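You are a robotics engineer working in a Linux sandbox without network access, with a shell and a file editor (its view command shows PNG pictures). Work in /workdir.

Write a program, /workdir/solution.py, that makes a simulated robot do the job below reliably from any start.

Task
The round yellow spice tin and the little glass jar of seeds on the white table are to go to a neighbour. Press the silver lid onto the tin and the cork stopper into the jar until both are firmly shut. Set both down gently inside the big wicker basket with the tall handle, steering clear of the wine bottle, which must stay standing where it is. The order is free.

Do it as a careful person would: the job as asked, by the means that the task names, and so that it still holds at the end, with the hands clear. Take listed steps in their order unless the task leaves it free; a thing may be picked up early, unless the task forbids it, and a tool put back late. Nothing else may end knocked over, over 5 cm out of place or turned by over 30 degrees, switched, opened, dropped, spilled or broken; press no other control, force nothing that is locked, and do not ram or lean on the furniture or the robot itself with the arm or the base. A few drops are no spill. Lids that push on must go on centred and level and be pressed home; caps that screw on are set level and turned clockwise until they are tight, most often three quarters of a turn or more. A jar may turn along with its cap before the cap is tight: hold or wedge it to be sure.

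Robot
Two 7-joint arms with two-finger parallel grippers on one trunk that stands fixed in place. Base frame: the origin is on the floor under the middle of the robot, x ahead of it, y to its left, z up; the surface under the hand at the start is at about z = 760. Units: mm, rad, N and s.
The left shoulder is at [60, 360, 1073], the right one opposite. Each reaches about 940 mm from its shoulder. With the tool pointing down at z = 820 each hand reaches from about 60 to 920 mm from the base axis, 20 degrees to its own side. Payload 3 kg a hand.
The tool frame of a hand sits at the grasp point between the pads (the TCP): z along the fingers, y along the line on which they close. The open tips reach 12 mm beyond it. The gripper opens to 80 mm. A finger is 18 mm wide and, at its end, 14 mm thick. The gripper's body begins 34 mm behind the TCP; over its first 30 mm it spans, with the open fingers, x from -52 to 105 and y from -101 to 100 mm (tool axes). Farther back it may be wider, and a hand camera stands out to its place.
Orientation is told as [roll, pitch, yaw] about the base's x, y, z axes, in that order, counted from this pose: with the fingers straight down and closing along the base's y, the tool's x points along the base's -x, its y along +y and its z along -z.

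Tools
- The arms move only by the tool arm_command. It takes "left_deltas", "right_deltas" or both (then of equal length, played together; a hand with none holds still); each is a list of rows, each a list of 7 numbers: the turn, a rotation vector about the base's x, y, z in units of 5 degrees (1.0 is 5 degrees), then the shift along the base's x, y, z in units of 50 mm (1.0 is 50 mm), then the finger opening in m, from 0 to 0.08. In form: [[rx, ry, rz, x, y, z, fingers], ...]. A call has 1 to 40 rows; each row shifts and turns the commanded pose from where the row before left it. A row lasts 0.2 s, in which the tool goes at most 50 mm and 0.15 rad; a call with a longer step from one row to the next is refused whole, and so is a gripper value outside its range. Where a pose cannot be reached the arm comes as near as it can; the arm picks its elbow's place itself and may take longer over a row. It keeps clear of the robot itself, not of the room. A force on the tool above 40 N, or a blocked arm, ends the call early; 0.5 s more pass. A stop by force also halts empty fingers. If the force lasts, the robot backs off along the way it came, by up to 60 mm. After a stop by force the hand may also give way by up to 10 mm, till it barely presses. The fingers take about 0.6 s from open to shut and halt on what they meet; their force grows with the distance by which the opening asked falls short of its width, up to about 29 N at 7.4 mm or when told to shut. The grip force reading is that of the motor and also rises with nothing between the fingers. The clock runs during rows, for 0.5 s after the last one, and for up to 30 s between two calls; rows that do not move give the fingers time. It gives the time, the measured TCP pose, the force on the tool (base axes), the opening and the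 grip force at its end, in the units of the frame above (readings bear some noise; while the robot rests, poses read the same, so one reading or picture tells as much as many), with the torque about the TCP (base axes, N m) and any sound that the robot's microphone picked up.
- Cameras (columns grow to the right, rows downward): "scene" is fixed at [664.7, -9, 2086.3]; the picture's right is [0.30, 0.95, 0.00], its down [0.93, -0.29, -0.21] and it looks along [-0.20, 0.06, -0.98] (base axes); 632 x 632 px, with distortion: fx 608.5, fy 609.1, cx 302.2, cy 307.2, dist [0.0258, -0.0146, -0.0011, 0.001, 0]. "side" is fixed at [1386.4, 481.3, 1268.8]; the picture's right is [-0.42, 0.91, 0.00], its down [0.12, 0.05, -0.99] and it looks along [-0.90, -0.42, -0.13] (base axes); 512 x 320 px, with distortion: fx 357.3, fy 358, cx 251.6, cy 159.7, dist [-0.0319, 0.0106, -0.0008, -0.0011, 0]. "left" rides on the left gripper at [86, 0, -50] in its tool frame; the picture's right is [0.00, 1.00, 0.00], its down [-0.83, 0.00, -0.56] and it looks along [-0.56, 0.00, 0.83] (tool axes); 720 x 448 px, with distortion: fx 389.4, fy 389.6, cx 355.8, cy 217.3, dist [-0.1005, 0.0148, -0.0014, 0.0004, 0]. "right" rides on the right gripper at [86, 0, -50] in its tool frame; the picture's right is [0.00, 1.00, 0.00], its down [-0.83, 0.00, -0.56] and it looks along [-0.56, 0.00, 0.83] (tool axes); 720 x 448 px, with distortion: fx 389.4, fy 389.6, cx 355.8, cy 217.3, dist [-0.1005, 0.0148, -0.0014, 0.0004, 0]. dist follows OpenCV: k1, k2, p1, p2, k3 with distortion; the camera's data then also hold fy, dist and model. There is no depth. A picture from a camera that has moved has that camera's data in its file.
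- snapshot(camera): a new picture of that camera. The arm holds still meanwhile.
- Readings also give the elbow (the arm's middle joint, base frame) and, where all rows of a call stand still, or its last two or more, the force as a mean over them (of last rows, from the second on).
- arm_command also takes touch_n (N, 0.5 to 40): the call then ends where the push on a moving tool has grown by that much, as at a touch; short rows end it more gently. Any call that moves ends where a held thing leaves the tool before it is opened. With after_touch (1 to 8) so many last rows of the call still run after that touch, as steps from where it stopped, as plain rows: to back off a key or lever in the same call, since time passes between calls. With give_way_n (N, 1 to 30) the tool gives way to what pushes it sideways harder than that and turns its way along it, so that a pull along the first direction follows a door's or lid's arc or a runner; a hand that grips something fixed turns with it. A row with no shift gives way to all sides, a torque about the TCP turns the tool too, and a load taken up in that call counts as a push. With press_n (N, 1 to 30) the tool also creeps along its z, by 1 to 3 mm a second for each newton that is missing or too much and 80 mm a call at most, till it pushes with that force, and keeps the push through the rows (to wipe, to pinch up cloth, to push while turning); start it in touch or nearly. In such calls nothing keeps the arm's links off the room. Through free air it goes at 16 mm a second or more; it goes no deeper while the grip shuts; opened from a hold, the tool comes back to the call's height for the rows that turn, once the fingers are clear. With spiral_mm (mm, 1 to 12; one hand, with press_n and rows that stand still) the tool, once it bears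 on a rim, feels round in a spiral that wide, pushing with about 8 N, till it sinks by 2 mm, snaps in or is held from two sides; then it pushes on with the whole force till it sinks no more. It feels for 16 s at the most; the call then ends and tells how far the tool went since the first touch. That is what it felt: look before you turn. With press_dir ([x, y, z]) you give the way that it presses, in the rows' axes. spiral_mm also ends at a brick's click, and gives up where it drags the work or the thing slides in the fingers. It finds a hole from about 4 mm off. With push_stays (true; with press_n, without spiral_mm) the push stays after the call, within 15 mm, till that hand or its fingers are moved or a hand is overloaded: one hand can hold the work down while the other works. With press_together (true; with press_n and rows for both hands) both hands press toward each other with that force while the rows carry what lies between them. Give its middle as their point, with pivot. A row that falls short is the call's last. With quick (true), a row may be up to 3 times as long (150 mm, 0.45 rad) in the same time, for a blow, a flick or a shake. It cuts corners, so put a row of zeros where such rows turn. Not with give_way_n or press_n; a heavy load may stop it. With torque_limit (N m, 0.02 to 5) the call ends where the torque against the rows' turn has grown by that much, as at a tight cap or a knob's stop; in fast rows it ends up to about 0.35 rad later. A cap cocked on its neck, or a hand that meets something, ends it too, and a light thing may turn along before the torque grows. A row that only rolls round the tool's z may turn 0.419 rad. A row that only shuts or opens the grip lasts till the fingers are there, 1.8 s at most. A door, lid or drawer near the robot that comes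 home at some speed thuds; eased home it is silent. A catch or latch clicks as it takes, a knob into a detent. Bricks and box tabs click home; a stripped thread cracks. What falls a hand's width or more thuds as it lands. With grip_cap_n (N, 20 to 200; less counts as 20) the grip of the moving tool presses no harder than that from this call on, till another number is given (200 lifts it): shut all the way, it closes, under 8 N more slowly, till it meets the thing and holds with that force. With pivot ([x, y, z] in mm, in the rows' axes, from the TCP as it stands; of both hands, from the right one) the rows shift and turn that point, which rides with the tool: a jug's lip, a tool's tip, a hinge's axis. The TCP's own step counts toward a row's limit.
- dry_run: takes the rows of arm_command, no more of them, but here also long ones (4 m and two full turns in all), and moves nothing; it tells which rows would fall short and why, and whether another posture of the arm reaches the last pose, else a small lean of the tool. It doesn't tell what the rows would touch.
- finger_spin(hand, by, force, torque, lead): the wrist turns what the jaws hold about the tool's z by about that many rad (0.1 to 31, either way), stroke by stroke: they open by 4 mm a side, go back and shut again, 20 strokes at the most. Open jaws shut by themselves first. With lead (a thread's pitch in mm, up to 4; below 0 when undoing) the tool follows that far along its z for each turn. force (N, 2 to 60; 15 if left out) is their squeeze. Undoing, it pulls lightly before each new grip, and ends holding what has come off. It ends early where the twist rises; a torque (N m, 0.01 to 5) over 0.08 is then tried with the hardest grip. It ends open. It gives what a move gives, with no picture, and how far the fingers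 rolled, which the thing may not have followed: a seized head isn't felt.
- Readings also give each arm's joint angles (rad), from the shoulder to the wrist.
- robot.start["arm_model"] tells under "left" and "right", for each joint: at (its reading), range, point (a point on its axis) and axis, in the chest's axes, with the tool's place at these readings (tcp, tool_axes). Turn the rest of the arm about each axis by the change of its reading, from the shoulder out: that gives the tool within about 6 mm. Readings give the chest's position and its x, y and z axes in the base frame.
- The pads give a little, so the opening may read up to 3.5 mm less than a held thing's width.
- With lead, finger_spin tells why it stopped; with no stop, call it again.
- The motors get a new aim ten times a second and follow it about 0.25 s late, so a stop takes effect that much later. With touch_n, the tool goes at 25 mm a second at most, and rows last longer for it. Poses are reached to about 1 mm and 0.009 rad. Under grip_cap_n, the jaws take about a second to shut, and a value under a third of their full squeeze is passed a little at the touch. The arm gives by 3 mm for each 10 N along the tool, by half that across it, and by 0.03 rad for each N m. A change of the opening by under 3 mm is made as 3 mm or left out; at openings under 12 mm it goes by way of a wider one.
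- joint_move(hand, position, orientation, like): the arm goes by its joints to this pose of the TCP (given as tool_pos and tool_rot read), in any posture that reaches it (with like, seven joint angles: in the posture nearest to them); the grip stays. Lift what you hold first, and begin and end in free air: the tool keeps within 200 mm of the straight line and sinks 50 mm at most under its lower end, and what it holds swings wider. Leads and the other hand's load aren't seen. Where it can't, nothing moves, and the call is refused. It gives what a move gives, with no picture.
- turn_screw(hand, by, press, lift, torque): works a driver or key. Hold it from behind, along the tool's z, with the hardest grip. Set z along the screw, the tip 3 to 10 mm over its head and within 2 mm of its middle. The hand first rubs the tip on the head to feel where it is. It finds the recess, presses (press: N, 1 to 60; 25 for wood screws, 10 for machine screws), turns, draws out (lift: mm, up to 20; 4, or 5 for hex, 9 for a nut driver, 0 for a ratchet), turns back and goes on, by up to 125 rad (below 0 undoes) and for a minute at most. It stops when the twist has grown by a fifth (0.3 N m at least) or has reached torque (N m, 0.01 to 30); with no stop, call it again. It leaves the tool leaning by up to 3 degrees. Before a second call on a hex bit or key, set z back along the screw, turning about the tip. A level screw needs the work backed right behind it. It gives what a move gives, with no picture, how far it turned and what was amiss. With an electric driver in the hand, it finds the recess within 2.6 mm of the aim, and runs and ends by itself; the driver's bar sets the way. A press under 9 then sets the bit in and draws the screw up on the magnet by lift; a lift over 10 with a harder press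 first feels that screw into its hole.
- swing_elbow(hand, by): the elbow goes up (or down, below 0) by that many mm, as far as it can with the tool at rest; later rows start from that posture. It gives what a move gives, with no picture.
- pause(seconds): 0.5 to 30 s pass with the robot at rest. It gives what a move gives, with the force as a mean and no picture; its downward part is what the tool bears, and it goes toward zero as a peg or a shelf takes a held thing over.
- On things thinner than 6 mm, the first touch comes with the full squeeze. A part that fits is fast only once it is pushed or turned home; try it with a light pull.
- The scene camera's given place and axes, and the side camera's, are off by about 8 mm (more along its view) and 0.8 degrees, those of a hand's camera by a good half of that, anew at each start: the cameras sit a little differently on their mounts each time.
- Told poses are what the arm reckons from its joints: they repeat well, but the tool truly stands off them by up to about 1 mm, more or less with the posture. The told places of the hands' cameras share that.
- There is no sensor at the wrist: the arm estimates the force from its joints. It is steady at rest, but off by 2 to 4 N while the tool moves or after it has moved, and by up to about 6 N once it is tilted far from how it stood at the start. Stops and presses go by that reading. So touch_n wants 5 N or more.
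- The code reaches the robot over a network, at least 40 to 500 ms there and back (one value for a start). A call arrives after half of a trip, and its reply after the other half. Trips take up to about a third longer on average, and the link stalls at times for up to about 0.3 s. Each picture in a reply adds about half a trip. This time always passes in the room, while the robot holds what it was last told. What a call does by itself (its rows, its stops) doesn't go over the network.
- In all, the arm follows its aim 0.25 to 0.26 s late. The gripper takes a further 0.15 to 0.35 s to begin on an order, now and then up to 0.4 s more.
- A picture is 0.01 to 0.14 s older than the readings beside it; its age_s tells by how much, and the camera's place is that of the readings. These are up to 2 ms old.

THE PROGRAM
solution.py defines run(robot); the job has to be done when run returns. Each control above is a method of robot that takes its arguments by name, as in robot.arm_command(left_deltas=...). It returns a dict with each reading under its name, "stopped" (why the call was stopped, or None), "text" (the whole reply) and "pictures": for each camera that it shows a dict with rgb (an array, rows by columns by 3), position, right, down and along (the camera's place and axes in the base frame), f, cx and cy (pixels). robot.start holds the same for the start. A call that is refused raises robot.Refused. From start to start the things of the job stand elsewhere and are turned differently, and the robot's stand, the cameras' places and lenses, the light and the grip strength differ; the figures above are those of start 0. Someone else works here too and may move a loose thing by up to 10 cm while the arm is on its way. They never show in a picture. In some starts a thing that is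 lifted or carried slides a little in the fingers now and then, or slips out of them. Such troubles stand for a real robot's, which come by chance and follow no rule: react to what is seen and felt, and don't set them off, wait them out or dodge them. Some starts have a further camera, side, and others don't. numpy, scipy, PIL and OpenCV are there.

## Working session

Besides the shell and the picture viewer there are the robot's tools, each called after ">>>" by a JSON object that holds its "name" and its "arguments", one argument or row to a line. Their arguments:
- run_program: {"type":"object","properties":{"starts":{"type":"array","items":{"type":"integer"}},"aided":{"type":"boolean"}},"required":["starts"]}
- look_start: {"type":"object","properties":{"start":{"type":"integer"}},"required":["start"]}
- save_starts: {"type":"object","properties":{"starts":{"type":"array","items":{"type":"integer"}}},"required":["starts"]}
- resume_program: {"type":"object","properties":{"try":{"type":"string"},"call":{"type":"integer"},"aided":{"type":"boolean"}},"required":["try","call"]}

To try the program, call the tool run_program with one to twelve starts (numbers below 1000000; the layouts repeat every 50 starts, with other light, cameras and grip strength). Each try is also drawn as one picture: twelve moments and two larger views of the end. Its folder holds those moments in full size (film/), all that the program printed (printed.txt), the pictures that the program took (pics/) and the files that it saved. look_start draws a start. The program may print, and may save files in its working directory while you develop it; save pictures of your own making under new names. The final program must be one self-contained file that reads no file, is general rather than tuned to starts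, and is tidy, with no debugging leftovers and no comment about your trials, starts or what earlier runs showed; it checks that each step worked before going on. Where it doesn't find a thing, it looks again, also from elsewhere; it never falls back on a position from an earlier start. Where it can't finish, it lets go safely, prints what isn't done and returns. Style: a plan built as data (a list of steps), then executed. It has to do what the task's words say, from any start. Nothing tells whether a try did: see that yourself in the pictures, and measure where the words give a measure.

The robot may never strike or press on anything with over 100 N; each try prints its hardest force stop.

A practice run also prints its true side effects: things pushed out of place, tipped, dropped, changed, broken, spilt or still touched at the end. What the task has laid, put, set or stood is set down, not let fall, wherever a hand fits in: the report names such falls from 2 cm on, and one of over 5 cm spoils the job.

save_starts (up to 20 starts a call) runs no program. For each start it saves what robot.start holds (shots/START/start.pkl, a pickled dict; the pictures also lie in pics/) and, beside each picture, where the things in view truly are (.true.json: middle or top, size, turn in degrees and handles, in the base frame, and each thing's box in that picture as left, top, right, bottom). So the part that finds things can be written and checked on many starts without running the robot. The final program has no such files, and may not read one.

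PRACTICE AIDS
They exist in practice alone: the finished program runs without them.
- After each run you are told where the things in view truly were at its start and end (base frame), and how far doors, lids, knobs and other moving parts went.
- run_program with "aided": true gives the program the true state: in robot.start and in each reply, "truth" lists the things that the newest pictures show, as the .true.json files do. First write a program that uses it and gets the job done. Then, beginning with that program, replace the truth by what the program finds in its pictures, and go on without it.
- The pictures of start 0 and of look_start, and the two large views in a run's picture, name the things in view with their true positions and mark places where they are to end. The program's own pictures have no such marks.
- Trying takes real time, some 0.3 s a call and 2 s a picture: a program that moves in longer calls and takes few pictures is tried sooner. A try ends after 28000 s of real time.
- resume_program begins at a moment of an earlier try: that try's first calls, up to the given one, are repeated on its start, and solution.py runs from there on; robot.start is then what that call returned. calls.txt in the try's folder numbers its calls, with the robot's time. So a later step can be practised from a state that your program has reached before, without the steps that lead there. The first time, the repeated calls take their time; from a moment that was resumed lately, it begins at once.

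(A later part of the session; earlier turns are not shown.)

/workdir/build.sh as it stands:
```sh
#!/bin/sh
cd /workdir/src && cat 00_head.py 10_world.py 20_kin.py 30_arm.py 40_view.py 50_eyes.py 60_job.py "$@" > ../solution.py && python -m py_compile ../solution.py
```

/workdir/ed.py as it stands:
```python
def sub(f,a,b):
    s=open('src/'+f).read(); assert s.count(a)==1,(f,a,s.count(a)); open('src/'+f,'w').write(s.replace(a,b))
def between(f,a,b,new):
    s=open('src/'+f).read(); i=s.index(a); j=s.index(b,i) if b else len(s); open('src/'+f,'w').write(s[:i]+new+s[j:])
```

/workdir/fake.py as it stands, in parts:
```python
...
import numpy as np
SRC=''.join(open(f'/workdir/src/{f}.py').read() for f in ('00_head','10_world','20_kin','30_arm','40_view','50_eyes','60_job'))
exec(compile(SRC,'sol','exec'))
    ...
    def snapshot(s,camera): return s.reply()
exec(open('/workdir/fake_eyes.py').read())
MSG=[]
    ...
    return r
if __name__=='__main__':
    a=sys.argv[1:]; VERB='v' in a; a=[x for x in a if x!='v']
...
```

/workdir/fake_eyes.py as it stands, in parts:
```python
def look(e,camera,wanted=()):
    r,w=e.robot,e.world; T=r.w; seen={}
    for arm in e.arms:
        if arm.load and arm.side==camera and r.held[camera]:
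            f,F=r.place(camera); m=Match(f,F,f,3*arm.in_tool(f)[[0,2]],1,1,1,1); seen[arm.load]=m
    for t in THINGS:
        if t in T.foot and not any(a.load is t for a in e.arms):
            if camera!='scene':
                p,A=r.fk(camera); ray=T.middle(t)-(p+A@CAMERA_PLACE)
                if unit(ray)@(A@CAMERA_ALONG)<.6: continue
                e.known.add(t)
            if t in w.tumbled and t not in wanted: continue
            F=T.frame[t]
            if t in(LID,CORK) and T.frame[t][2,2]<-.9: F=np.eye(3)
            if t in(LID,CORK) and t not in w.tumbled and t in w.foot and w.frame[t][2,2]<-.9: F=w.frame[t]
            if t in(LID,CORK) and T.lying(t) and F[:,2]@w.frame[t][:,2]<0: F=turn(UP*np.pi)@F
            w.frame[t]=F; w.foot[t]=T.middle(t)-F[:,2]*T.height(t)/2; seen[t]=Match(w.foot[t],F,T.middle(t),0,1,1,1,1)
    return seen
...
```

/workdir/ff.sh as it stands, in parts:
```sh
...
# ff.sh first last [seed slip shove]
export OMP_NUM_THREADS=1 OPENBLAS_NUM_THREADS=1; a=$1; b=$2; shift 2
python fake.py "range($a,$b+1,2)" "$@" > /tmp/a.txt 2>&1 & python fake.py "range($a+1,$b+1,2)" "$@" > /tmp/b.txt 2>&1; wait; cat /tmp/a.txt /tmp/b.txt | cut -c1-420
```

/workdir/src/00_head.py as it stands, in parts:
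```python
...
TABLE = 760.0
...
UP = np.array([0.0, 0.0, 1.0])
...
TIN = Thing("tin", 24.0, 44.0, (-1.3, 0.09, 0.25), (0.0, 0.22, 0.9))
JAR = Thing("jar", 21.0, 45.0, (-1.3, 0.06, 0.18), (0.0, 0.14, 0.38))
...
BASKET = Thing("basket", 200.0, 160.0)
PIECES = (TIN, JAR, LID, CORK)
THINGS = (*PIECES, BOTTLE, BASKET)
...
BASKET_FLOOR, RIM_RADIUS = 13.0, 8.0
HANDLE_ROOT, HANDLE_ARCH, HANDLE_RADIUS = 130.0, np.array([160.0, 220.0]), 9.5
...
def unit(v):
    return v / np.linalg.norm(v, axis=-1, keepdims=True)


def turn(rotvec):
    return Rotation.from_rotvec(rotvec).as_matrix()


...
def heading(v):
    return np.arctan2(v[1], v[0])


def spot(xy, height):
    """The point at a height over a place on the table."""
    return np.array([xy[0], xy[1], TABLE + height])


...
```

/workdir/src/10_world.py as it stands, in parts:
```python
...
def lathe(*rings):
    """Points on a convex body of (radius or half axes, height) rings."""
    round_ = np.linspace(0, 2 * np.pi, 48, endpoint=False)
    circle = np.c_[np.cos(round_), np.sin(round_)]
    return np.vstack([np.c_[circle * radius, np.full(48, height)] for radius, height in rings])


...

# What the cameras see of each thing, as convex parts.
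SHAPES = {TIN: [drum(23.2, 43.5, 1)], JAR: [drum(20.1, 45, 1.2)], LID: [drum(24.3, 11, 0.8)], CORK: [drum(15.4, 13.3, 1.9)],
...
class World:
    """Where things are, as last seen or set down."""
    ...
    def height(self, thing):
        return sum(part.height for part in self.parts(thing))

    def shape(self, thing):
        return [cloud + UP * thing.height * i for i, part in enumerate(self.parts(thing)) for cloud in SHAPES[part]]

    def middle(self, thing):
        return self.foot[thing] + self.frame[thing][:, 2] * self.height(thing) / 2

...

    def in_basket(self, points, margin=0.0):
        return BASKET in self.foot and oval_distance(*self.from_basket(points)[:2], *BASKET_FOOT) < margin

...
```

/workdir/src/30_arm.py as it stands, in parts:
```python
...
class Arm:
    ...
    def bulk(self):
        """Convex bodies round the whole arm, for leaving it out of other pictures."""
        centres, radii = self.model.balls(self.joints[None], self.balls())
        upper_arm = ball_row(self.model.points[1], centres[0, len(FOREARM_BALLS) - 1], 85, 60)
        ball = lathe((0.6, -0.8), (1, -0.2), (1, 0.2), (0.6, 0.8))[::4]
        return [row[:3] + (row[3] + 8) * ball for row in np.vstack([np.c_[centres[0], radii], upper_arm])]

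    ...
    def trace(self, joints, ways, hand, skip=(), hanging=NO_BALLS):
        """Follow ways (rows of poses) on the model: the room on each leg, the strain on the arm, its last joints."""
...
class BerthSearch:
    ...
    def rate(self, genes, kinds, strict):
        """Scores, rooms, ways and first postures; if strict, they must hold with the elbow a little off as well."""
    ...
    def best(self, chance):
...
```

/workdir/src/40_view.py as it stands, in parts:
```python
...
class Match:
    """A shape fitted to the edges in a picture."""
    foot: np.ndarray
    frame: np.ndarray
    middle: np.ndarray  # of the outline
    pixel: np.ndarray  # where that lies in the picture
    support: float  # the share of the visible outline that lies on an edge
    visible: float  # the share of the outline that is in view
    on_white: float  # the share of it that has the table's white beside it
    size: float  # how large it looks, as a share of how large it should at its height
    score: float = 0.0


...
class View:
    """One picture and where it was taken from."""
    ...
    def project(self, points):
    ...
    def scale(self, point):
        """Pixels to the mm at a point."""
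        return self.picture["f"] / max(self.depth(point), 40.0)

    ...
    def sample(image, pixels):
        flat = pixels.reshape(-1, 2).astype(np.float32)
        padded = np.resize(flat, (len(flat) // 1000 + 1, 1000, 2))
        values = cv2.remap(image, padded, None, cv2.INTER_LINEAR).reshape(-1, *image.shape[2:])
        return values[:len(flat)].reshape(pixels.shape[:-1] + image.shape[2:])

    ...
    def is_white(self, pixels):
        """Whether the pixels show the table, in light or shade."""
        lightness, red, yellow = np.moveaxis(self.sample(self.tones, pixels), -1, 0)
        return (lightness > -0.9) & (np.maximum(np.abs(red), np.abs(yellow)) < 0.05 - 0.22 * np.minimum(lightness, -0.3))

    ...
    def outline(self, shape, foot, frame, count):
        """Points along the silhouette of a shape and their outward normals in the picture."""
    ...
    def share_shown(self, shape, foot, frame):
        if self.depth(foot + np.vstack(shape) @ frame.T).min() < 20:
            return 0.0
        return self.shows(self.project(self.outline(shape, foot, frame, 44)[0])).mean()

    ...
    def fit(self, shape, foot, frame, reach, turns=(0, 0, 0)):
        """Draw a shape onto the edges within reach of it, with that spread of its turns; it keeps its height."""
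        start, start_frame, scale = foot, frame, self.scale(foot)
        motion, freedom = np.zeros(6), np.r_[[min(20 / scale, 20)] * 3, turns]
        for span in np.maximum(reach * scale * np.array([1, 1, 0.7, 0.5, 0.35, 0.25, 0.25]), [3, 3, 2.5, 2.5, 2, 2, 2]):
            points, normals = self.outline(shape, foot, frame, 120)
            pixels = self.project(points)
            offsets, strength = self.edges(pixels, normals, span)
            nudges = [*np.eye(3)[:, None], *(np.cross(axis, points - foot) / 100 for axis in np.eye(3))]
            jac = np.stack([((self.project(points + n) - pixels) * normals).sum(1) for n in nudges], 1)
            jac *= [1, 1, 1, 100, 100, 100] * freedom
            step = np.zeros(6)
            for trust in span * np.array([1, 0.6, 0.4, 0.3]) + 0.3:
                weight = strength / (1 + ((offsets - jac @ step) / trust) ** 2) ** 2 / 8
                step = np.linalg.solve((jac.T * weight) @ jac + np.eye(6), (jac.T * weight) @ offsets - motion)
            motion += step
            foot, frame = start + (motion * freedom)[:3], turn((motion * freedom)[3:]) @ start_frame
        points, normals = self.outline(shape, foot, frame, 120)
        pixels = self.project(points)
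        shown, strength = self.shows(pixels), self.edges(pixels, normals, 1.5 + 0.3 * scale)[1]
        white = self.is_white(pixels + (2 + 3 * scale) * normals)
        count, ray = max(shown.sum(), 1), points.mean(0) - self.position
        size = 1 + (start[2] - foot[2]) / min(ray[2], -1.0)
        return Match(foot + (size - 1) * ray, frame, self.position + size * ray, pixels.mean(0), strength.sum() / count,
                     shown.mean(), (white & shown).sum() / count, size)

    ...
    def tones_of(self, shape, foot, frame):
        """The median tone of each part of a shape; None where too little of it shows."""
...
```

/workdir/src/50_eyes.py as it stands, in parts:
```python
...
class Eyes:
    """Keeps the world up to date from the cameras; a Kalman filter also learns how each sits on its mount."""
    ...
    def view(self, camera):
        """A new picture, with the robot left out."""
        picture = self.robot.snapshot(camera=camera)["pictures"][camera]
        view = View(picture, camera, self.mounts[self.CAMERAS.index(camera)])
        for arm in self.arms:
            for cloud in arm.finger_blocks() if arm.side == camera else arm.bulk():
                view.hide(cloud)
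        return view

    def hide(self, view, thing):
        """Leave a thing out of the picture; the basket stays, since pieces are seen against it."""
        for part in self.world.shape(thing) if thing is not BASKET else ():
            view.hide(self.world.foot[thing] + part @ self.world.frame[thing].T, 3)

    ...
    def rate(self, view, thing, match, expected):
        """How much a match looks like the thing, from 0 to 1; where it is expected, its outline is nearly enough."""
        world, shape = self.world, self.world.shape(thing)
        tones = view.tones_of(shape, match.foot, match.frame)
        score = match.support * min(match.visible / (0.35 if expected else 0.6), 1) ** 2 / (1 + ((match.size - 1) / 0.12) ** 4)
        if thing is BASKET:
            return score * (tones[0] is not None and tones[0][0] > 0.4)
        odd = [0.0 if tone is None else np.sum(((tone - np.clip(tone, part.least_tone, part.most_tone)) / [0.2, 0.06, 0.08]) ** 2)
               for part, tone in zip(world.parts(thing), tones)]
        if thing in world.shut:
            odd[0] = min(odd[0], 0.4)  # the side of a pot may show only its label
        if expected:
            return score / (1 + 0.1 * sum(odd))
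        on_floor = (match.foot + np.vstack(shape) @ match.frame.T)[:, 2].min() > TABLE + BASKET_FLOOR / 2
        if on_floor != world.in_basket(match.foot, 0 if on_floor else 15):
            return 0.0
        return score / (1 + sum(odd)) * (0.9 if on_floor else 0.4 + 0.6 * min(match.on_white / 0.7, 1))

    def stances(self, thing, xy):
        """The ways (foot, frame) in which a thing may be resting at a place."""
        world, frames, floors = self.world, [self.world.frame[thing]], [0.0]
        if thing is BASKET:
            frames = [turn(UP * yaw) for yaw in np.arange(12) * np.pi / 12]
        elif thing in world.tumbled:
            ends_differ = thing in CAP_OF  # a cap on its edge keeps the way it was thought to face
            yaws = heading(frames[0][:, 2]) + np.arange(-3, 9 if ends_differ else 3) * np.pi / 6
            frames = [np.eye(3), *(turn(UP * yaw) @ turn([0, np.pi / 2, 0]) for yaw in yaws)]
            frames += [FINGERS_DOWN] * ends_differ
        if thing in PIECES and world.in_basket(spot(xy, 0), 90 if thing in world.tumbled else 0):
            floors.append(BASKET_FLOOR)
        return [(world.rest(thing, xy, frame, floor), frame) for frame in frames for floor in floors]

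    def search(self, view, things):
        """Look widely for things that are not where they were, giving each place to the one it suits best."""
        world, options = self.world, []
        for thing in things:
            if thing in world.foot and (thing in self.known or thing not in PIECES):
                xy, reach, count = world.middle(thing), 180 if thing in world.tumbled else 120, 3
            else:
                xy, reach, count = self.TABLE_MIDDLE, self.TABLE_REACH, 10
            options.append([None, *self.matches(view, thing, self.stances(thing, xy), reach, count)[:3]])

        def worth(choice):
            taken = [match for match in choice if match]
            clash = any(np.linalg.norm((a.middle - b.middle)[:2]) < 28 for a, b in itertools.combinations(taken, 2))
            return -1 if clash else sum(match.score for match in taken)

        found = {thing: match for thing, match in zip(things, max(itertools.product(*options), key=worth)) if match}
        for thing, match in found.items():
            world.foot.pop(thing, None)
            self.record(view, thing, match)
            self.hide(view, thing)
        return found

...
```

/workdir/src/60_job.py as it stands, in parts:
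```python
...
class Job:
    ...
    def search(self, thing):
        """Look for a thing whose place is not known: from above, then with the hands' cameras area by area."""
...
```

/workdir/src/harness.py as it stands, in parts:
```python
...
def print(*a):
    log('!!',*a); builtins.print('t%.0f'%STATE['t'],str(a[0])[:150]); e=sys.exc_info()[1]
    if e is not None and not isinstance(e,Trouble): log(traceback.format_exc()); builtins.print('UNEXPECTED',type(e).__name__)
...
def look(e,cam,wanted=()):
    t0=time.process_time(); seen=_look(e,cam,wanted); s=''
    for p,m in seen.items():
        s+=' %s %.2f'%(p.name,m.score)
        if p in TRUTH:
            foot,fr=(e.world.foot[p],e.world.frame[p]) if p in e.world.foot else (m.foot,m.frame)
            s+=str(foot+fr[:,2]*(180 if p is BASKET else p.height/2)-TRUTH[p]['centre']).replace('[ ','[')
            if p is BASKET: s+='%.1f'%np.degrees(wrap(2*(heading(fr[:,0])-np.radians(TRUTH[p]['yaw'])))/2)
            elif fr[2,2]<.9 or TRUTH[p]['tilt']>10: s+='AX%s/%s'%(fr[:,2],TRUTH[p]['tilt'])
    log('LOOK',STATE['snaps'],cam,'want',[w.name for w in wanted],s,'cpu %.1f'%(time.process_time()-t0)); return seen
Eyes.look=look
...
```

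```bash
cd /workdir && grep -B7 "jar has left" runs/023_start84/trace.txt | cut -c1-190; grep -A40 "jar has left" runs/023_start84/trace.txt | grep LOOK | cut -c1-170; echo; grep "BERTH\|FOLLOW\|not clear\|JM\|DRY" runs/023_start81/trace.txt | cut -c1-220 | sed -n 3,22p
cat > t_in.py <<'E'
import sys,glob,pickle,time,numpy as np
exec(compile(''.join(open(f'/workdir/src/{f}.py').read() for f in ('00_head','10_world','20_kin','30_arm','40_view','50_eyes')),'sol','exec'))
np.set_printoptions(precision=2,suppress=True,linewidth=200)
BY={t.name:t for t in THINGS}
def shots():
    for f in sorted(glob.glob('runs/02[23]_*/shots.pkl')):
        S=pickle.load(open(f,'rb'))
        for i,s in enumerate(S):
            s['id']=f[14:16]+':%d'%i; same=[q for q in S if q['piece']==s['piece']]; t=same[-1]['truth'][s['piece']]; c=np.array(t['centre'])
            if c[2]>800: continue
            s['c'],s['tilt'],s['yaw']=c,t['tilt'],t['yaw']; s['t']=t; yield s
def rig(s):
    w=World(); w.foot={BY[k]:v for k,v in s['foot'].items()}; w.frame={BY[k]:v for k,v in s['frame'].items()}; w.shut={TIN,JAR}
    e=Eyes(None,w,[]); e.mounts,e.doubt=s['mounts'].copy(),s['doubt'].copy(); e.known=set(THINGS)
    def view(cam):
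        v=View(s['picture'],cam,e.mounts[e.CAMERAS.index(cam)]); v.open=np.unpackbits(s['open'])[:v.open.size].reshape(v.open.shape); return v
    e.view=view; return w,e
if __name__=='__main__':
    ims=[]
    for s in shots():
        w,e=rig(s); v=e.view(s['cam']); p=v.project(s['c']); r=55*v.scale(s['c']); M=np.float32([[60/r,0,60-p[0]*60/r],[0,60/r,60-p[1]*60/r]])
        if s['tilt']<45 and len(ims)%2==0 and s['cam']!='scene': continue
        im=cv2.warpAffine(s['picture']['rgb'][...,::-1].copy(),M,(120,120),flags=cv2.INTER_CUBIC); cv2.putText(im,s['id']+s['cam'][0],(2,11),0,.4,(255,255,255),1); ims.append(im)
        if s['cam']=='scene': print(s['id'],s['piece'],{k:x for k,x in s['t'].items() if k in('centre','tilt','yaw','cap')})
    ims=ims[:70]
    while len(ims)%10: ims.append(ims[0]*0)
    cv2.imwrite('v/a.png',np.vstack([np.hstack(ims[i:i+10]) for i in range(0,len(ims),10)]))
E
python t_in.py
```

```text
   t223.2 l [632.7, 132.8, 1059.9, -0.42, 0.46] F [0.4, -2.2, -1.8] w 42.0 39.2 load jar [-6.3  0.3 12.4] tilt 1  
   LOOK 33 scene want ['basket']  bottle 0.93[0.4 1.4 0. ] basket 0.86[0.3 0.4 0. ]0.5 cpu 0.1
   FOLLOW [[42.2 21.2 22. ]] [0.01] now [1.0, 0.77, -0.97, 1.24, 0.47, 1.87, -0.33] end [1.11, 0.83, -0.91, 1.95, 0.59, 1.2, -0.55]
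 t226.6 l [583.2, 221.7, 873.5, -0.41, 0.45] F [0.6, -2.7, -0.4] w 42.0 39.3 load jar [-6.8  0.6 12.8] tilt 0  
 t229.4 l [583.5, 221.5, 875.5, -0.42, 0.45] F [-0.1, -0.6, 3.9] w 38.8 38.9 load jar [-4.7 -4.2 29.4] tilt 17  
 t230.4 l [594.6, 211.2, 905.6, -0.41, 0.45] F [0.8, -2.1, -2.6] w 0.0 0.0 load jar [ 25.8  58.1 135.8] tilt 90 pop, thud stopped in row 3 (left hand): the held thing left the tool; the comm
 t232.0 l [594.6, 211.2, 905.6, -0.41, 0.45] F [0.8, -1.3, -1.8] w 0.0 30.1 load jar [ 64.3 123.6 154.1] tilt 90  
 !! collect: the jar has left the fingers
   LOOK 34 left want ['jar']  basket 0.61[0.2 0.3 0. ]0.5 jar 0.46[ 10.1 -141.    -0.9]AX[0.5 0.9 0. ]/90 cpu 1.6
   LOOK 35 left want ['jar']  basket 0.66[0.2 0.5 0. ]0.6 jar 0.50[ 50.7 -191.5   14.8]AX[-0. -0. -1.]/90 cpu 1.7
   LOOK 36 scene want ['jar']  bottle 0.83[0.6 1.5 0. ] basket 0.91[0.3  0.5 -0. ]0.9 cpu 6.2
   LOOK 37 right want ['jar']  bottle 1.00[0.6 1.5 0. ] cpu 6.1
   LOOK 38 right want ['jar']  bottle 0.89[0.8 1.8 0. ] basket 0.68[0.3  0.6 -0. ]0.9 cpu 6.3
   LOOK 39 right want ['jar']  bottle 0.88[0.7 1.2 0. ] basket 0.77[0.3  0.5 -0. ]0.8 cpu 5.2
   LOOK 40 left want ['jar']  basket 0.78[0.5  1.1 -0. ]1.0 cpu 6.0
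   LOOK 41 left want ['jar']  basket 0.76[0.5  1.1 -0. ]1.0 cpu 4.0
   LOOK 42 scene want ['jar']  bottle 0.83[0.9 1.4 0. ] basket 0.91[0.5  1.  -0. ]1.1 cpu 6.8
   LOOK 43 right want ['jar']  bottle 1.00[1.  1.4 0. ] cpu 5.5
   LOOK 44 right want ['jar']  bottle 0.88[1.1 1.6 0. ] basket 0.71[0.5  1.1 -0. ]1.1 cpu 5.5
   LOOK 45 right want ['jar']  bottle 0.87[1.  1.4 0. ] basket 0.78[0.4  1.1 -0. ]1.0 cpu 5.6
   LOOK 46 left want ['jar']  basket 0.79[0.5  1.3 -0. ]1.1 jar 0.46[ 91.4 -649.6  -13.9]AX[-0.7 -0.7  0. ]/90 cpu 6.0

 BERTH left 14.3 [[568.93, 395.99, 1060.0, 4.33, -0.03], [505.13, 434.37, 810.0, 4.33, -0.03]]
   JM [-0.86, -0.56, 0.0, 2.08, 0.0, 1.62, -0.86]
   JM [-0.07, -0.09, -0.01, 2.2, 0.02, 1.04, -2.03]
   JM [0.5, -0.11, -0.57, 2.2, -0.04, 1.04, -1.98]
   JM [1.06, -0.21, -1.09, 2.2, -0.19, 1.05, -1.87]
   FOLLOW [[ -0.4  -9.8 -12.6]] [0.12] now [1.01, -0.19, -1.05, 2.2, -0.16, 1.05, -1.89] end [0.72, 0.42, -0.78, 2.49, 0.75, 0.47, -2.66]
 !! collect: the way into the basket is not clear
 BERTH left 22.4 [[635.86, 428.63, 1060.0, 6.07, 0.45], [505.65, 522.72, 810.0, 6.07, 0.45]]
   JM [0.68, 0.59, -0.99, 1.52, 0.27, 1.68, -0.55]
   FOLLOW [[-26.  -22.4 -20.6]] [0.01] now [0.65, 0.56, -0.93, 1.52, 0.24, 1.68, -0.53] end [0.57, 0.66, -0.85, 2.17, 0.34, 0.96, -0.73]
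 !! collect: the way into the basket is not clear
 BERTH left 15.8 [[523.22, 358.05, 1060.0, 4.33, -0.03], [503.66, 434.74, 810.0, 4.33, -0.03]]
   JM [0.88, -0.35, -0.84, 2.35, -0.26, 1.06, -1.74]
   FOLLOW [[27.3 15.4 15.5]] [0.14] now [0.84, -0.34, -0.8, 2.35, -0.24, 1.05, -1.76] end [0.67, 0.39, -0.74, 2.5, 0.71, 0.46, -2.64]
 JM [-0.93, -0.47, 0.0, 2.01, -0.0, 1.6, -0.93]
 JM [-0.93, -0.47, 0.0, 2.01, -0.0, 1.6, -0.93]
 BERTH left 24.3 [[603.96, 412.09, 1060.0, 5.58, 0.45], [514.07, 487.35, 810.0, 5.58, 0.45]]
   JM [-0.1, 0.22, 0.12, 1.79, -0.31, 1.51, -0.61]
   JM [0.42, 0.24, -0.45, 1.79, -0.2, 1.48, -0.69]
   FOLLOW [[29.8 24.4 26.6]] [0.02] now [0.39, 0.24, -0.42, 1.79, -0.21, 1.49, -0.69] end [0.28, 0.44, -0.45, 2.28, -0.22, 0.78, -0.68]
28:6 tin {'centre': [595.0, 146.0, 797.0], 'yaw': 163.0, 'tilt': 90, 'cap': [587.0, 120.0, 797.0]}
28:13 jar {'centre': [534.0, 243.0, 795.0], 'yaw': -163.0, 'tilt': 0, 'cap': [534.0, 243.0, 824.0]}
51:6 jar {'centre': [519.0, 133.0, 795.0], 'yaw': -53.0, 'tilt': 0, 'cap': [519.0, 133.0, 824.0]}
51:14 tin {'centre': [510.0, 183.0, 797.0], 'yaw': -166.0, 'tilt': 90, 'cap': [504.0, 211.0, 797.0]}
58:7 jar {'centre': [470.0, 157.0, 795.0], 'yaw': 19.0, 'tilt': 0, 'cap': [470.0, 157.0, 824.0]}
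61:5 jar {'centre': [506.0, 361.0, 794.0], 'yaw': 148.0, 'tilt': 90, 'cap': [521.0, 386.0, 794.0]}
61:11 tin {'centre': [479.0, 394.0, 797.0], 'yaw': 48.0, 'tilt': 90, 'cap': [458.0, 413.0, 797.0]}
64:7 jar {'centre': [571.0, 67.0, 795.0], 'yaw': 111.0, 'tilt': 0, 'cap': [571.0, 67.0, 824.0]}
64:15 tin {'centre': [573.0, 28.0, 795.0], 'yaw': 88.0, 'tilt': 0, 'cap': [573.0, 28.0, 823.0]}
77:7 tin {'centre': [573.0, 147.0, 795.0], 'yaw': -5.0, 'tilt': 0, 'cap': [573.0, 147.0, 823.0]}
80:4 jar {'centre': [585.0, 397.0, 795.0], 'yaw': -169.0, 'tilt': 0, 'cap': [585.0, 397.0, 824.0]}
80:9 tin {'centre': [569.0, 523.0, 797.0], 'yaw': -125.0, 'tilt': 90, 'cap': [546.0, 540.0, 797.0]}
81:4 tin {'centre': [506.0, 419.0, 795.0], 'yaw': -94.0, 'tilt': 0, 'cap': [506.0, 419.0, 823.0]}
81:9 jar {'centre': [567.0, 479.0, 794.0], 'yaw': 134.0, 'tilt': 90, 'cap': [589.0, 499.0, 794.0]}
82:7 jar {'centre': [475.0, 241.0, 795.0], 'yaw': 31.0, 'tilt': 0, 'cap': [475.0, 241.0, 824.0]}
84:6 tin {'centre': [584.0, 200.0, 795.0], 'yaw': -57.0, 'tilt': 0, 'cap': [584.0, 200.0, 823.0]}
86:5 tin {'centre': [591.0, 218.0, 797.0], 'yaw': 136.0, 'tilt': 89, 'cap': [610.0, 238.0, 797.0]}
86:12 jar {'centre': [515.0, 264.0, 795.0], 'yaw': 91.0, 'tilt': 0, 'cap': [515.0, 264.0, 824.0]}
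```

View /workdir/v/a.png

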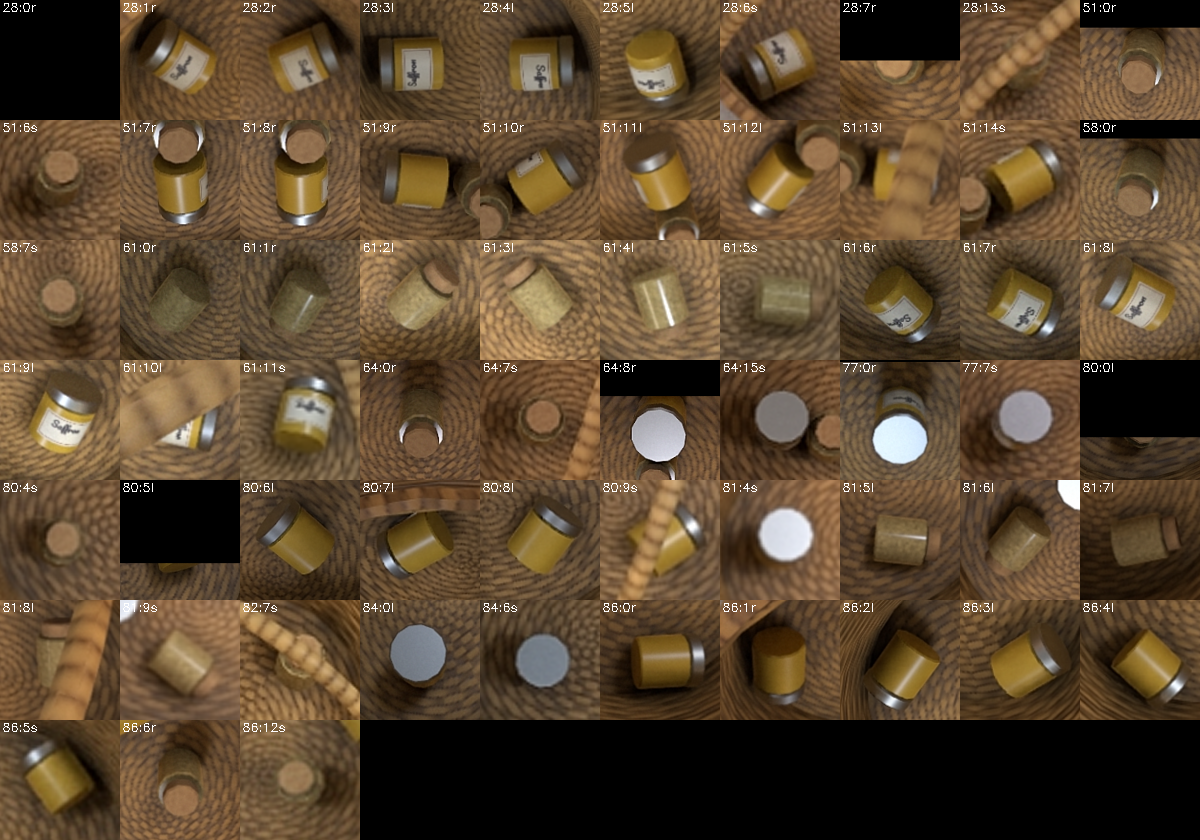

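```bash
cd /workdir && awk '/> plan_berth/{f=1} f' runs/023_start81/trace.txt | grep "LOOK.*basket\|FOLLOW\|BERTH\|not clear" | cut -c1-200 | head -14; grep "LOOK" runs/023_start81/trace.txt | grep basket | head -4 | cut -c1-200; echo; python - <<'E'
import glob,re
import numpy as np
E=[]
for f in sorted(glob.glob('runs/019_*/trace.txt')+glob.glob('runs/02[03]_*/trace.txt')):
    for l in open(f):
        m=re.search(r'LOOK (\d+) (\w+).*basket ([\d.]+)\[([^\]]*)\]([-\d.]+)',l)
        if m and int(m[1])>8:
            e=np.array(m[4].split(),float); E.append((np.hypot(*e[:2]),abs(float(m[5])),f[5:16],m[1],m[2],m[3]))
print(len(E)); print(sorted(E)[-8:]); print(sorted(E,key=lambda e:e[1])[-5:])
E
```

```text
 BERTH left 14.3 [[568.93, 395.99, 1060.0, 4.33, -0.03], [505.13, 434.37, 810.0, 4.33, -0.03]]
   LOOK 21 scene want ['basket']  bottle 0.72[-0.7  0.8  0. ] jar 0.93[-0.5 -0.4  0.5] basket 0.52[-17.9  25.3   0. ]28.2 cpu 0.4
   FOLLOW [[ -0.4  -9.8 -12.6]] [0.12] now [1.01, -0.19, -1.05, 2.2, -0.16, 1.05, -1.89] end [0.72, 0.42, -0.78, 2.49, 0.75, 0.47, -2.66]
 !! collect: the way into the basket is not clear
 BERTH left 22.4 [[635.86, 428.63, 1060.0, 6.07, 0.45], [505.65, 522.72, 810.0, 6.07, 0.45]]
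   LOOK 25 scene want ['basket']  bottle 0.72[-0.7  0.6  0. ] jar 0.92[-0.6 -0.4  0.5] basket 0.62[-1.1 -2.6  0. ]-0.8 cpu 0.3
   FOLLOW [[-26.  -22.4 -20.6]] [0.01] now [0.65, 0.56, -0.93, 1.52, 0.24, 1.68, -0.53] end [0.57, 0.66, -0.85, 2.17, 0.34, 0.96, -0.73]
 !! collect: the way into the basket is not clear
 BERTH left 15.8 [[523.22, 358.05, 1060.0, 4.33, -0.03], [503.66, 434.74, 810.0, 4.33, -0.03]]
   LOOK 29 scene want ['basket']  bottle 0.79[-0.6  0.7  0. ] basket 0.97[0.2 -1.9  0. ]1.0 jar 0.93[-0.5 -0.4  0.5] cpu 0.2
   FOLLOW [[27.3 15.4 15.5]] [0.14] now [0.84, -0.34, -0.8, 2.35, -0.24, 1.05, -1.76] end [0.67, 0.39, -0.74, 2.5, 0.71, 0.46, -2.64]
 BERTH left 24.3 [[603.96, 412.09, 1060.0, 5.58, 0.45], [514.07, 487.35, 810.0, 5.58, 0.45]]
   LOOK 38 scene want ['basket']  bottle 0.66[-0.4  0.6  0. ] basket 0.92[0.8 -1.6  0. ]0.9 cpu 0.1
   FOLLOW [[29.8 24.4 26.6]] [0.02] now [0.39, 0.24, -0.42, 1.79, -0.21, 1.49, -0.69] end [0.28, 0.44, -0.45, 2.28, -0.22, 0.78, -0.68]
   LOOK 1 scene want ['tin', 'jar', 'lid', 'cork', 'bottle', 'basket']  basket 0.95[-2.  -14.3   0. ]2.4 bottle 0.80[0.3 -8.3  0. ] tin 1.00[ 1.9 -11.5   0. ] jar 0.96[ 1.2 -11.7   0.5] lid 0.98 cork 
   LOOK 21 scene want ['basket']  bottle 0.72[-0.7  0.8  0. ] jar 0.93[-0.5 -0.4  0.5] basket 0.52[-17.9  25.3   0. ]28.2 cpu 0.4
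   LOOK 25 scene want ['basket']  bottle 0.72[-0.7  0.6  0. ] jar 0.92[-0.6 -0.4  0.5] basket 0.62[-1.1 -2.6  0. ]-0.8 cpu 0.3
   LOOK 29 scene want ['basket']  bottle 0.79[-0.6  0.7  0. ] basket 0.97[0.2 -1.9  0. ]1.0 jar 0.93[-0.5 -0.4  0.5] cpu 0.2

218
[(np.float64(3.5355339059327378), 0.5, '020_start31', '30', 'scene', '0.84'), (np.float64(3.5846896657869842), 0.5, '020_start31', '28', 'scene', '0.92'), (np.float64(3.6674241641784495), 0.3, '019_start24', '19', 'scene', '0.87'), (np.float64(3.8275318418009276), 0.4, '020_start31', '24', 'scene', '0.80'), (np.float64(4.201190307520001), 0.4, '020_start31', '22', 'scene', '0.85'), (np.float64(4.527692569068708), 0.3, '020_start31', '18', 'scene', '0.85'), (np.float64(6.911584478250989), 1.1, '020_start30', '18', 'scene', '0.81'), (np.float64(30.99193443462347), 28.2, '023_start81', '21', 'scene', '0.52')]
[(np.float64(1.3152946437965907), 2.8, '019_start17', '28', 'scene', '0.85'), (np.float64(1.503329637837291), 2.9, '019_start17', '22', 'scene', '0.81'), (np.float64(1.40356688476182), 2.9, '019_start17', '24', 'scene', '0.82'), (np.float64(2.1095023109728985), 3.0, '019_start17', '18', 'scene', '0.84'), (np.float64(30.99193443462347), 28.2, '023_start81', '21', 'scene', '0.52')]
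```

```bash
cd /workdir && cat > t_in2.py <<'E'
from t_in import *
def truth(s,w):
    p=BY[s['piece']]; ax=unit(np.array(s['t']['cap'])-s['c']); F=np.eye(3) if ax[2]>.9 else turn(UP*heading(ax))@turn([0,np.pi/2,0])
    return p,s['c']-F[:,2]*p.height/2,F
if __name__=='__main__':
  R={}
  for s in shots():
    w,e=rig(s); v=e.view(s['cam']); p,foot,F=truth(s,w); sh=w.shape(p)
    if v.share_shown(sh,foot,F)<.8: continue
    m=v.fit(sh,foot,F,5,(0,0,.15*(F[2,2]<.9))); t=v.tones_of(sh,m.foot,m.frame); pts,n=v.outline(sh,m.foot,m.frame,60)
    ring=np.median(v.sample(v.tones,v.project(pts)+n*9*v.scale(foot)),0); nan=np.full(3,np.nan)
    R.setdefault((p.name,'up' if F[2,2]>.9 else 'lying'),[]).append(np.r_[nan if t[0] is None else t[0],nan if t[1] is None else t[1],ring,m.support,e.rate(v,p,m,False)])
  for k,r in R.items():
    print(k,len(r),'pot L R Y | cap | ring | support rate')
    for q in (5,25,50,75,95): print('  ',q,np.nanpercentile(r,q,axis=0))
E
python t_in2.py
```

```text
('tin', 'lying') 30 pot L R Y | cap | ring | support rate
   5 [-0.78  0.06  0.1  -1.32  0.03  0.05 -1.27  0.18  0.26  0.55  0.03]
   25 [-0.69  0.1   0.29 -0.96  0.05  0.09 -1.1   0.19  0.28  0.81  0.25]
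   50 [-0.54  0.17  0.7  -0.81  0.12  0.16 -0.93  0.2   0.3   0.89  0.64]
   75 [-0.42  0.18  0.75 -0.73  0.18  0.36 -0.76  0.21  0.33  0.91  0.76]
   95 [-0.37  0.2   0.79 -0.65  0.22  0.44 -0.61  0.23  0.35  0.94  0.84]
('jar', 'up') 47 pot L R Y | cap | ring | support rate
   5 [-1.15  0.12  0.34 -0.61  0.18  0.26 -1.09  0.18  0.27  0.66  0.45]
   25 [-1.05  0.13  0.35 -0.57  0.19  0.28 -1.    0.2   0.31  0.8   0.61]
   50 [-0.97  0.15  0.36 -0.53  0.2   0.29 -0.95  0.21  0.34  0.84  0.73]
   75 [-0.87  0.17  0.39 -0.47  0.2   0.3  -0.81  0.22  0.36  0.87  0.77]
   95 [-0.77  0.2   0.43 -0.3   0.22  0.33 -0.62  0.24  0.4   0.91  0.81]
('jar', 'lying') 11 pot L R Y | cap | ring | support rate
   5 [-0.81  0.07  0.31 -0.87  0.19  0.27 -1.14  0.15  0.25  0.62  0.55]
   25 [-0.66  0.1   0.32 -0.75  0.2   0.28 -0.9   0.19  0.27  0.75  0.67]
   50 [-0.55  0.1   0.33 -0.66  0.2   0.28 -0.86  0.2   0.29  0.8   0.72]
   75 [-0.54  0.11  0.34 -0.63  0.21  0.29 -0.77  0.2   0.31  0.82  0.73]
   95 [-0.45  0.13  0.35 -0.56  0.22  0.29 -0.7   0.2   0.35  0.86  0.77]
('tin', 'up') 27 pot L R Y | cap | ring | support rate
   5 [-1.4   0.21  0.42 -0.64 -0.07 -0.07 -1.28  0.18  0.25  0.8   0.58]
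   25 [-1.24  0.23  0.71 -0.56 -0.05 -0.05 -1.06  0.2   0.29  0.84  0.71]
   50 [-1.16  0.26  0.79 -0.43 -0.04 -0.02 -1.02  0.21  0.32  0.9   0.75]
   75 [-1.09  0.27  0.84 -0.01 -0.01  0.02 -0.93  0.22  0.35  0.94  0.83]
   95 [-1.02  0.32  0.87  0.32  0.04  0.08 -0.72  0.23  0.38  0.97  0.87]
```

```bash
cd /workdir && cat > t_in3.py <<'E'
import os; os.environ['OMP_NUM_THREADS']='1'; os.environ['OPENBLAS_NUM_THREADS']='1'
from t_in2 import *
import multiprocessing as mp, collections
cv2.setNumThreads(1)
S=list(shots())
def one(a):
    i,mode=a; s=S[i]; w,e=rig(s); p,foot,F=truth(s,w); v=e.view(s['cam']); sh=w.shape(p); vis=v.share_shown(sh,foot,F)
    rng=np.random.default_rng(i); w.tumbled={p}; w.frame[p]=np.eye(3)
    if mode=='local': w.foot[p]=spot(foot+rng.normal(0,45,3),0)
    else: w.foot.pop(p,None)
    o=TIN if p is JAR else JAR
    if o not in w.foot and o.name in s['truth']:
        last=[q for q in S if q['id'][:2]==s['id'][:2] and q['piece']==o.name]
        t=s['truth'][o.name]
        if t['cap'] and t['centre'][2]<800: _,w.foot[o],w.frame[o]=truth(dict(piece=o.name,t=t,c=np.array(t['centre'])),w)
    t0=time.process_time(); m=e.look(s['cam'],[p]).get(p); dt=time.process_time()-t0
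    if m is None: k='none'; d=None
    else:
        d=np.linalg.norm((m.foot+m.frame[:,2]*w.height(p)/2-foot-F[:,2]*w.height(p)/2)[:2]); dot=m.frame[:,2]@F[:,2]
        k='ok' if d<9 and dot>.95 else 'pose' if d<25 else 'false'
    return s['id'],s['cam'],p.name,'up' if F[2,2]>.9 else 'ly',vis,k,None if m is None else (round(m.score,2),round(d),round(dot,1)),dt
if __name__=='__main__':
    for mode in sys.argv[1].split(','):
        ix=[i for i,s in enumerate(S) if mode=='local' or s['cam']=='scene']
        with mp.Pool(2) as P: R=P.map(one,[(i,mode) for i in ix],4)
        C=collections.defaultdict(collections.Counter)
        for r in R: C[(r[2],r[3]) if r[4]>.7 else ('hidden',)][r[5]]+=1
        print(mode,{k:dict(c) for k,c in C.items()},'cpu %.1f'%np.mean([r[-1] for r in R]))
        if len(sys.argv)>2: print([(r[0]+r[1][0],r[2]+r[3],r[5],*(r[6] or ())) for r in R if r[5]!='ok' and (r[4]>.7 or r[5]!='none')].__repr__().replace('np.float64','').replace("'",''))
E
time python t_in3.py local,global
```

```text
local {('hidden',): {'none': 4, 'false': 1, 'ok': 1}, ('tin', 'ly'): {'false': 8, 'ok': 11, 'pose': 10, 'none': 1}, ('jar', 'up'): {'ok': 42, 'false': 2, 'pose': 2, 'none': 1}, ('jar', 'ly'): {'ok': 10, 'none': 1}, ('tin', 'up'): {'ok': 24, 'false': 1, 'pose': 2}} cpu 1.7
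global {('tin', 'ly'): {'false': 1, 'pose': 1, 'none': 3}, ('jar', 'up'): {'none': 4, 'ok': 2, 'false': 1}, ('jar', 'ly'): {'none': 2}, ('tin', 'up'): {'ok': 2, 'none': 2}} cpu 7.7
real	3m2.199s
user	5m42.257s
sys	0m1.150s
```

```bash
cd /workdir && python - <<'E'
from ed import *
# the handle is left out of pictures
sub('10_world.py','''# What the cameras see of each thing''','''BALL = lathe((0.6, -0.8), (1, -0.2), (1, 0.2), (0.6, 0.8))[::4]
# What the cameras see of each thing''')
sub('10_world.py','''    def in_basket(self, points''','''    def handle(self):
        """Convex bodies round the basket's handle."""
        angles = np.linspace(0.2, np.pi - 0.2, 14)
        arch = np.c_[0 * angles, HANDLE_ARCH[0] * np.cos(angles), HANDLE_ROOT + HANDLE_ARCH[1] * np.sin(angles)]
        knots = self.foot[BASKET] + arch[:, None] @ self.frame[BASKET].T + (HANDLE_RADIUS + 1) * BALL
        return np.concatenate([knots[:-1], knots[1:]], 1)

    def in_basket(self, points''')
sub('30_arm.py','''        ball = lathe((0.6, -0.8), (1, -0.2), (1, 0.2), (0.6, 0.8))[::4]
''','')
sub('30_arm.py','(row[3] + 8) * ball for','(row[3] + 8) * BALL for')
sub('50_eyes.py','''"""A new picture, with the robot left out."""''','''"""A new picture, with the robot and the basket's handle left out."""''')
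sub('50_eyes.py','''                view.hide(cloud)
        return view
''','''                view.hide(cloud)
        for cloud in self.world.handle() if BASKET in self.world.foot else ():
            view.hide(cloud)
        return view
''')
# tone beside a match
sub('40_view.py','''    size: float  # how''','''    beside: np.ndarray  # the usual tone beside it
    size: float  # how''')
sub('40_view.py','''        white = self.is_white(pixels + (2 + 3 * scale) * normals)
''','''        outside = pixels + (2 + 3 * scale) * normals
''')
sub('40_view.py','''                     shown.mean(), (white & shown).sum() / count, size)''','''                     shown.mean(), (self.is_white(outside) & shown).sum() / count,
                     np.median(self.sample(self.tones, outside), 0), size)''')
between('50_eyes.py','''        if thing in world.shut:
            odd[0]''','''    def stances(''','''        on_floor = (match.foot + np.vstack(shape) @ match.frame.T)[:, 2].min() > TABLE + BASKET_FLOOR / 2
        if thing in world.shut:
            odd[0] = min(odd[0], 0.4)  # the side of a pot may show only its label
            odd[1] = min(odd[1], 0.4 if on_floor and match.frame[2, 2] < 0.9 else np.inf)  # a lid mirrors the wicker
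        if expected:
            return score / (1 + 0.1 * sum(odd))
        if on_floor != world.in_basket(match.foot, 0 if on_floor else 15) or self.is_taken(thing, match.middle):
            return 0.0
        contrasts = [np.linalg.norm((tone - match.beside) / [0.45, 0.08, 0.12]) for tone in tones if tone is not None]
        stands_out = max(contrasts, default=0.0) if on_floor else match.on_white / 0.7
        return score / (1 + sum(odd)) * (0.4 + 0.6 * min(stands_out, 1))

''')
s=open('t_in.py').read().replace("reshape(v.open.shape); return v","reshape(v.open.shape); [v.hide(c) for c in w.handle()]; return v"); open('t_in.py','w').write(s)
s=open('fake_eyes.py').read().replace(",1,1,1,1)",",1,1,1,0,1)"); open('fake_eyes.py','w').write(s)
E
sed -n '/    def look(self/,/    def view(self/p' src/50_eyes.py | head -5
```

```text
    def look(self, camera, wanted=()):
        """Take a picture, update the world from it and return what it shows: thing -> match."""
        world, view, seen = self.world, self.view(camera), {}
        missing = {thing for thing in wanted if thing not in world.foot}
        for arm in self.arms:
```

```bash
cd /workdir && python - <<'E'
from ed import *
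sub('50_eyes.py',' or self.is_taken(thing, match.middle):',':')
between('50_eyes.py','''    def search(self, view, things):''','''        for thing, match in found.items():''','''    def candidates(self, view, thing):
        """Matches for a thing round its last place, or else all over the table, the best first."""
        world = self.world
        if thing in world.foot and thing not in PIECES:  # a half-hidden basket is easily misread
            return [match for match in self.matches(view, thing, self.stances(thing, world.foot[thing]), 120) if match.score > 0.7]
        if thing in world.foot and thing in self.known:
            areas = [(world.middle(thing), 180 if thing in world.tumbled else 120, 3)]
        else:
            areas = [(self.TABLE_MIDDLE, self.TABLE_REACH, 10)]
            areas += [(world.foot[BASKET], 130, 3)] if thing in world.tumbled else []
        matches = [match for xy, reach, count in areas for match in self.matches(view, thing, self.stances(thing, xy), reach, count)]
        return sorted(matches, key=lambda match: -match.score)

    def search(self, view, things):
        """Look widely for things that are not where they were, giving each place to the one it suits best."""
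        world = self.world
        settled = [world.middle(piece) for piece in PIECES if piece in world.foot and piece not in {*things, *world.tumbled}]

        def clash(a, b):
            return np.linalg.norm((a - b)[:2]) < 35

        def worth(choice):
            taken = [match for match in choice if match]
            return -1 if any(clash(a.middle, b.middle) for a, b in itertools.combinations(taken, 2)) else sum(m.score for m in taken)

        options = [[None] + [match for match in self.candidates(view, thing)
                             if thing is BASKET or not any(clash(match.middle, place) for place in settled)][:3] for thing in things]
        found = {thing: match for thing, match in zip(things, max(itertools.product(*options), key=worth)) if match}
''')
s=open('t_in3.py').read().replace("k='ok' if d<9 and dot>.95 else","k='ok' if d<9 and dot>.95 else 'rev' if d<18 and dot<-.95 and F[2,2]<.9 else"); open('t_in3.py','w').write(s)
E
time python t_in3.py local,global v
```

```text
local {('hidden',): {'none': 10, 'ok': 3}, ('tin', 'ly'): {'rev': 3, 'ok': 16, 'pose': 6, 'false': 2}, ('jar', 'up'): {'ok': 43, 'pose': 1}, ('jar', 'ly'): {'ok': 10}, ('tin', 'up'): {'ok': 25, 'false': 2}} cpu 1.7
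[(28:1r, tinly, rev, (0.57), 2, (-1.0)), (28:6s, tinly, pose, (0.51), 8, (0.0)), (51:8r, tinly, pose, (0.86), 14, (-0.0)), (51:9r, tinly, pose, (0.81), 10, (-0.1)), (51:10r, tinly, pose, (0.68), 11, (-0.0)), (51:11l, tinly, pose, (0.52), 16, (-0.3)), (61:8l, tinly, false, (0.61), 30, (0.6)), (61:9l, tinly, false, (0.54), 33, (1.0)), (77:2r, tinup, false, (0.71), 45, (0.0)), (77:5l, tinup, false, (0.7), 47, (0.0)), (80:1l, jarup, pose, (0.5), 24, (-1.0)), (80:8l, tinly, rev, (0.69), 11, (-1.0)), (86:3l, tinly, rev, (0.67), 3, (-1.0)), (86:5s, tinly, pose, (0.73), 8, (-0.0))]
global {('tin', 'ly'): {'pose': 2, 'ok': 2}, ('hidden',): {'none': 2, 'ok': 1}, ('jar', 'up'): {'ok': 5}, ('jar', 'ly'): {'ok': 2}, ('tin', 'up'): {'ok': 4}} cpu 8.6
[(28:6s, tinly, pose, (0.61), 11, (-0.9)), (51:14s, tinly, pose, (0.72), 1, (0.1))]
real	3m12.705s
user	5m58.979s
sys	0m1.263s
```

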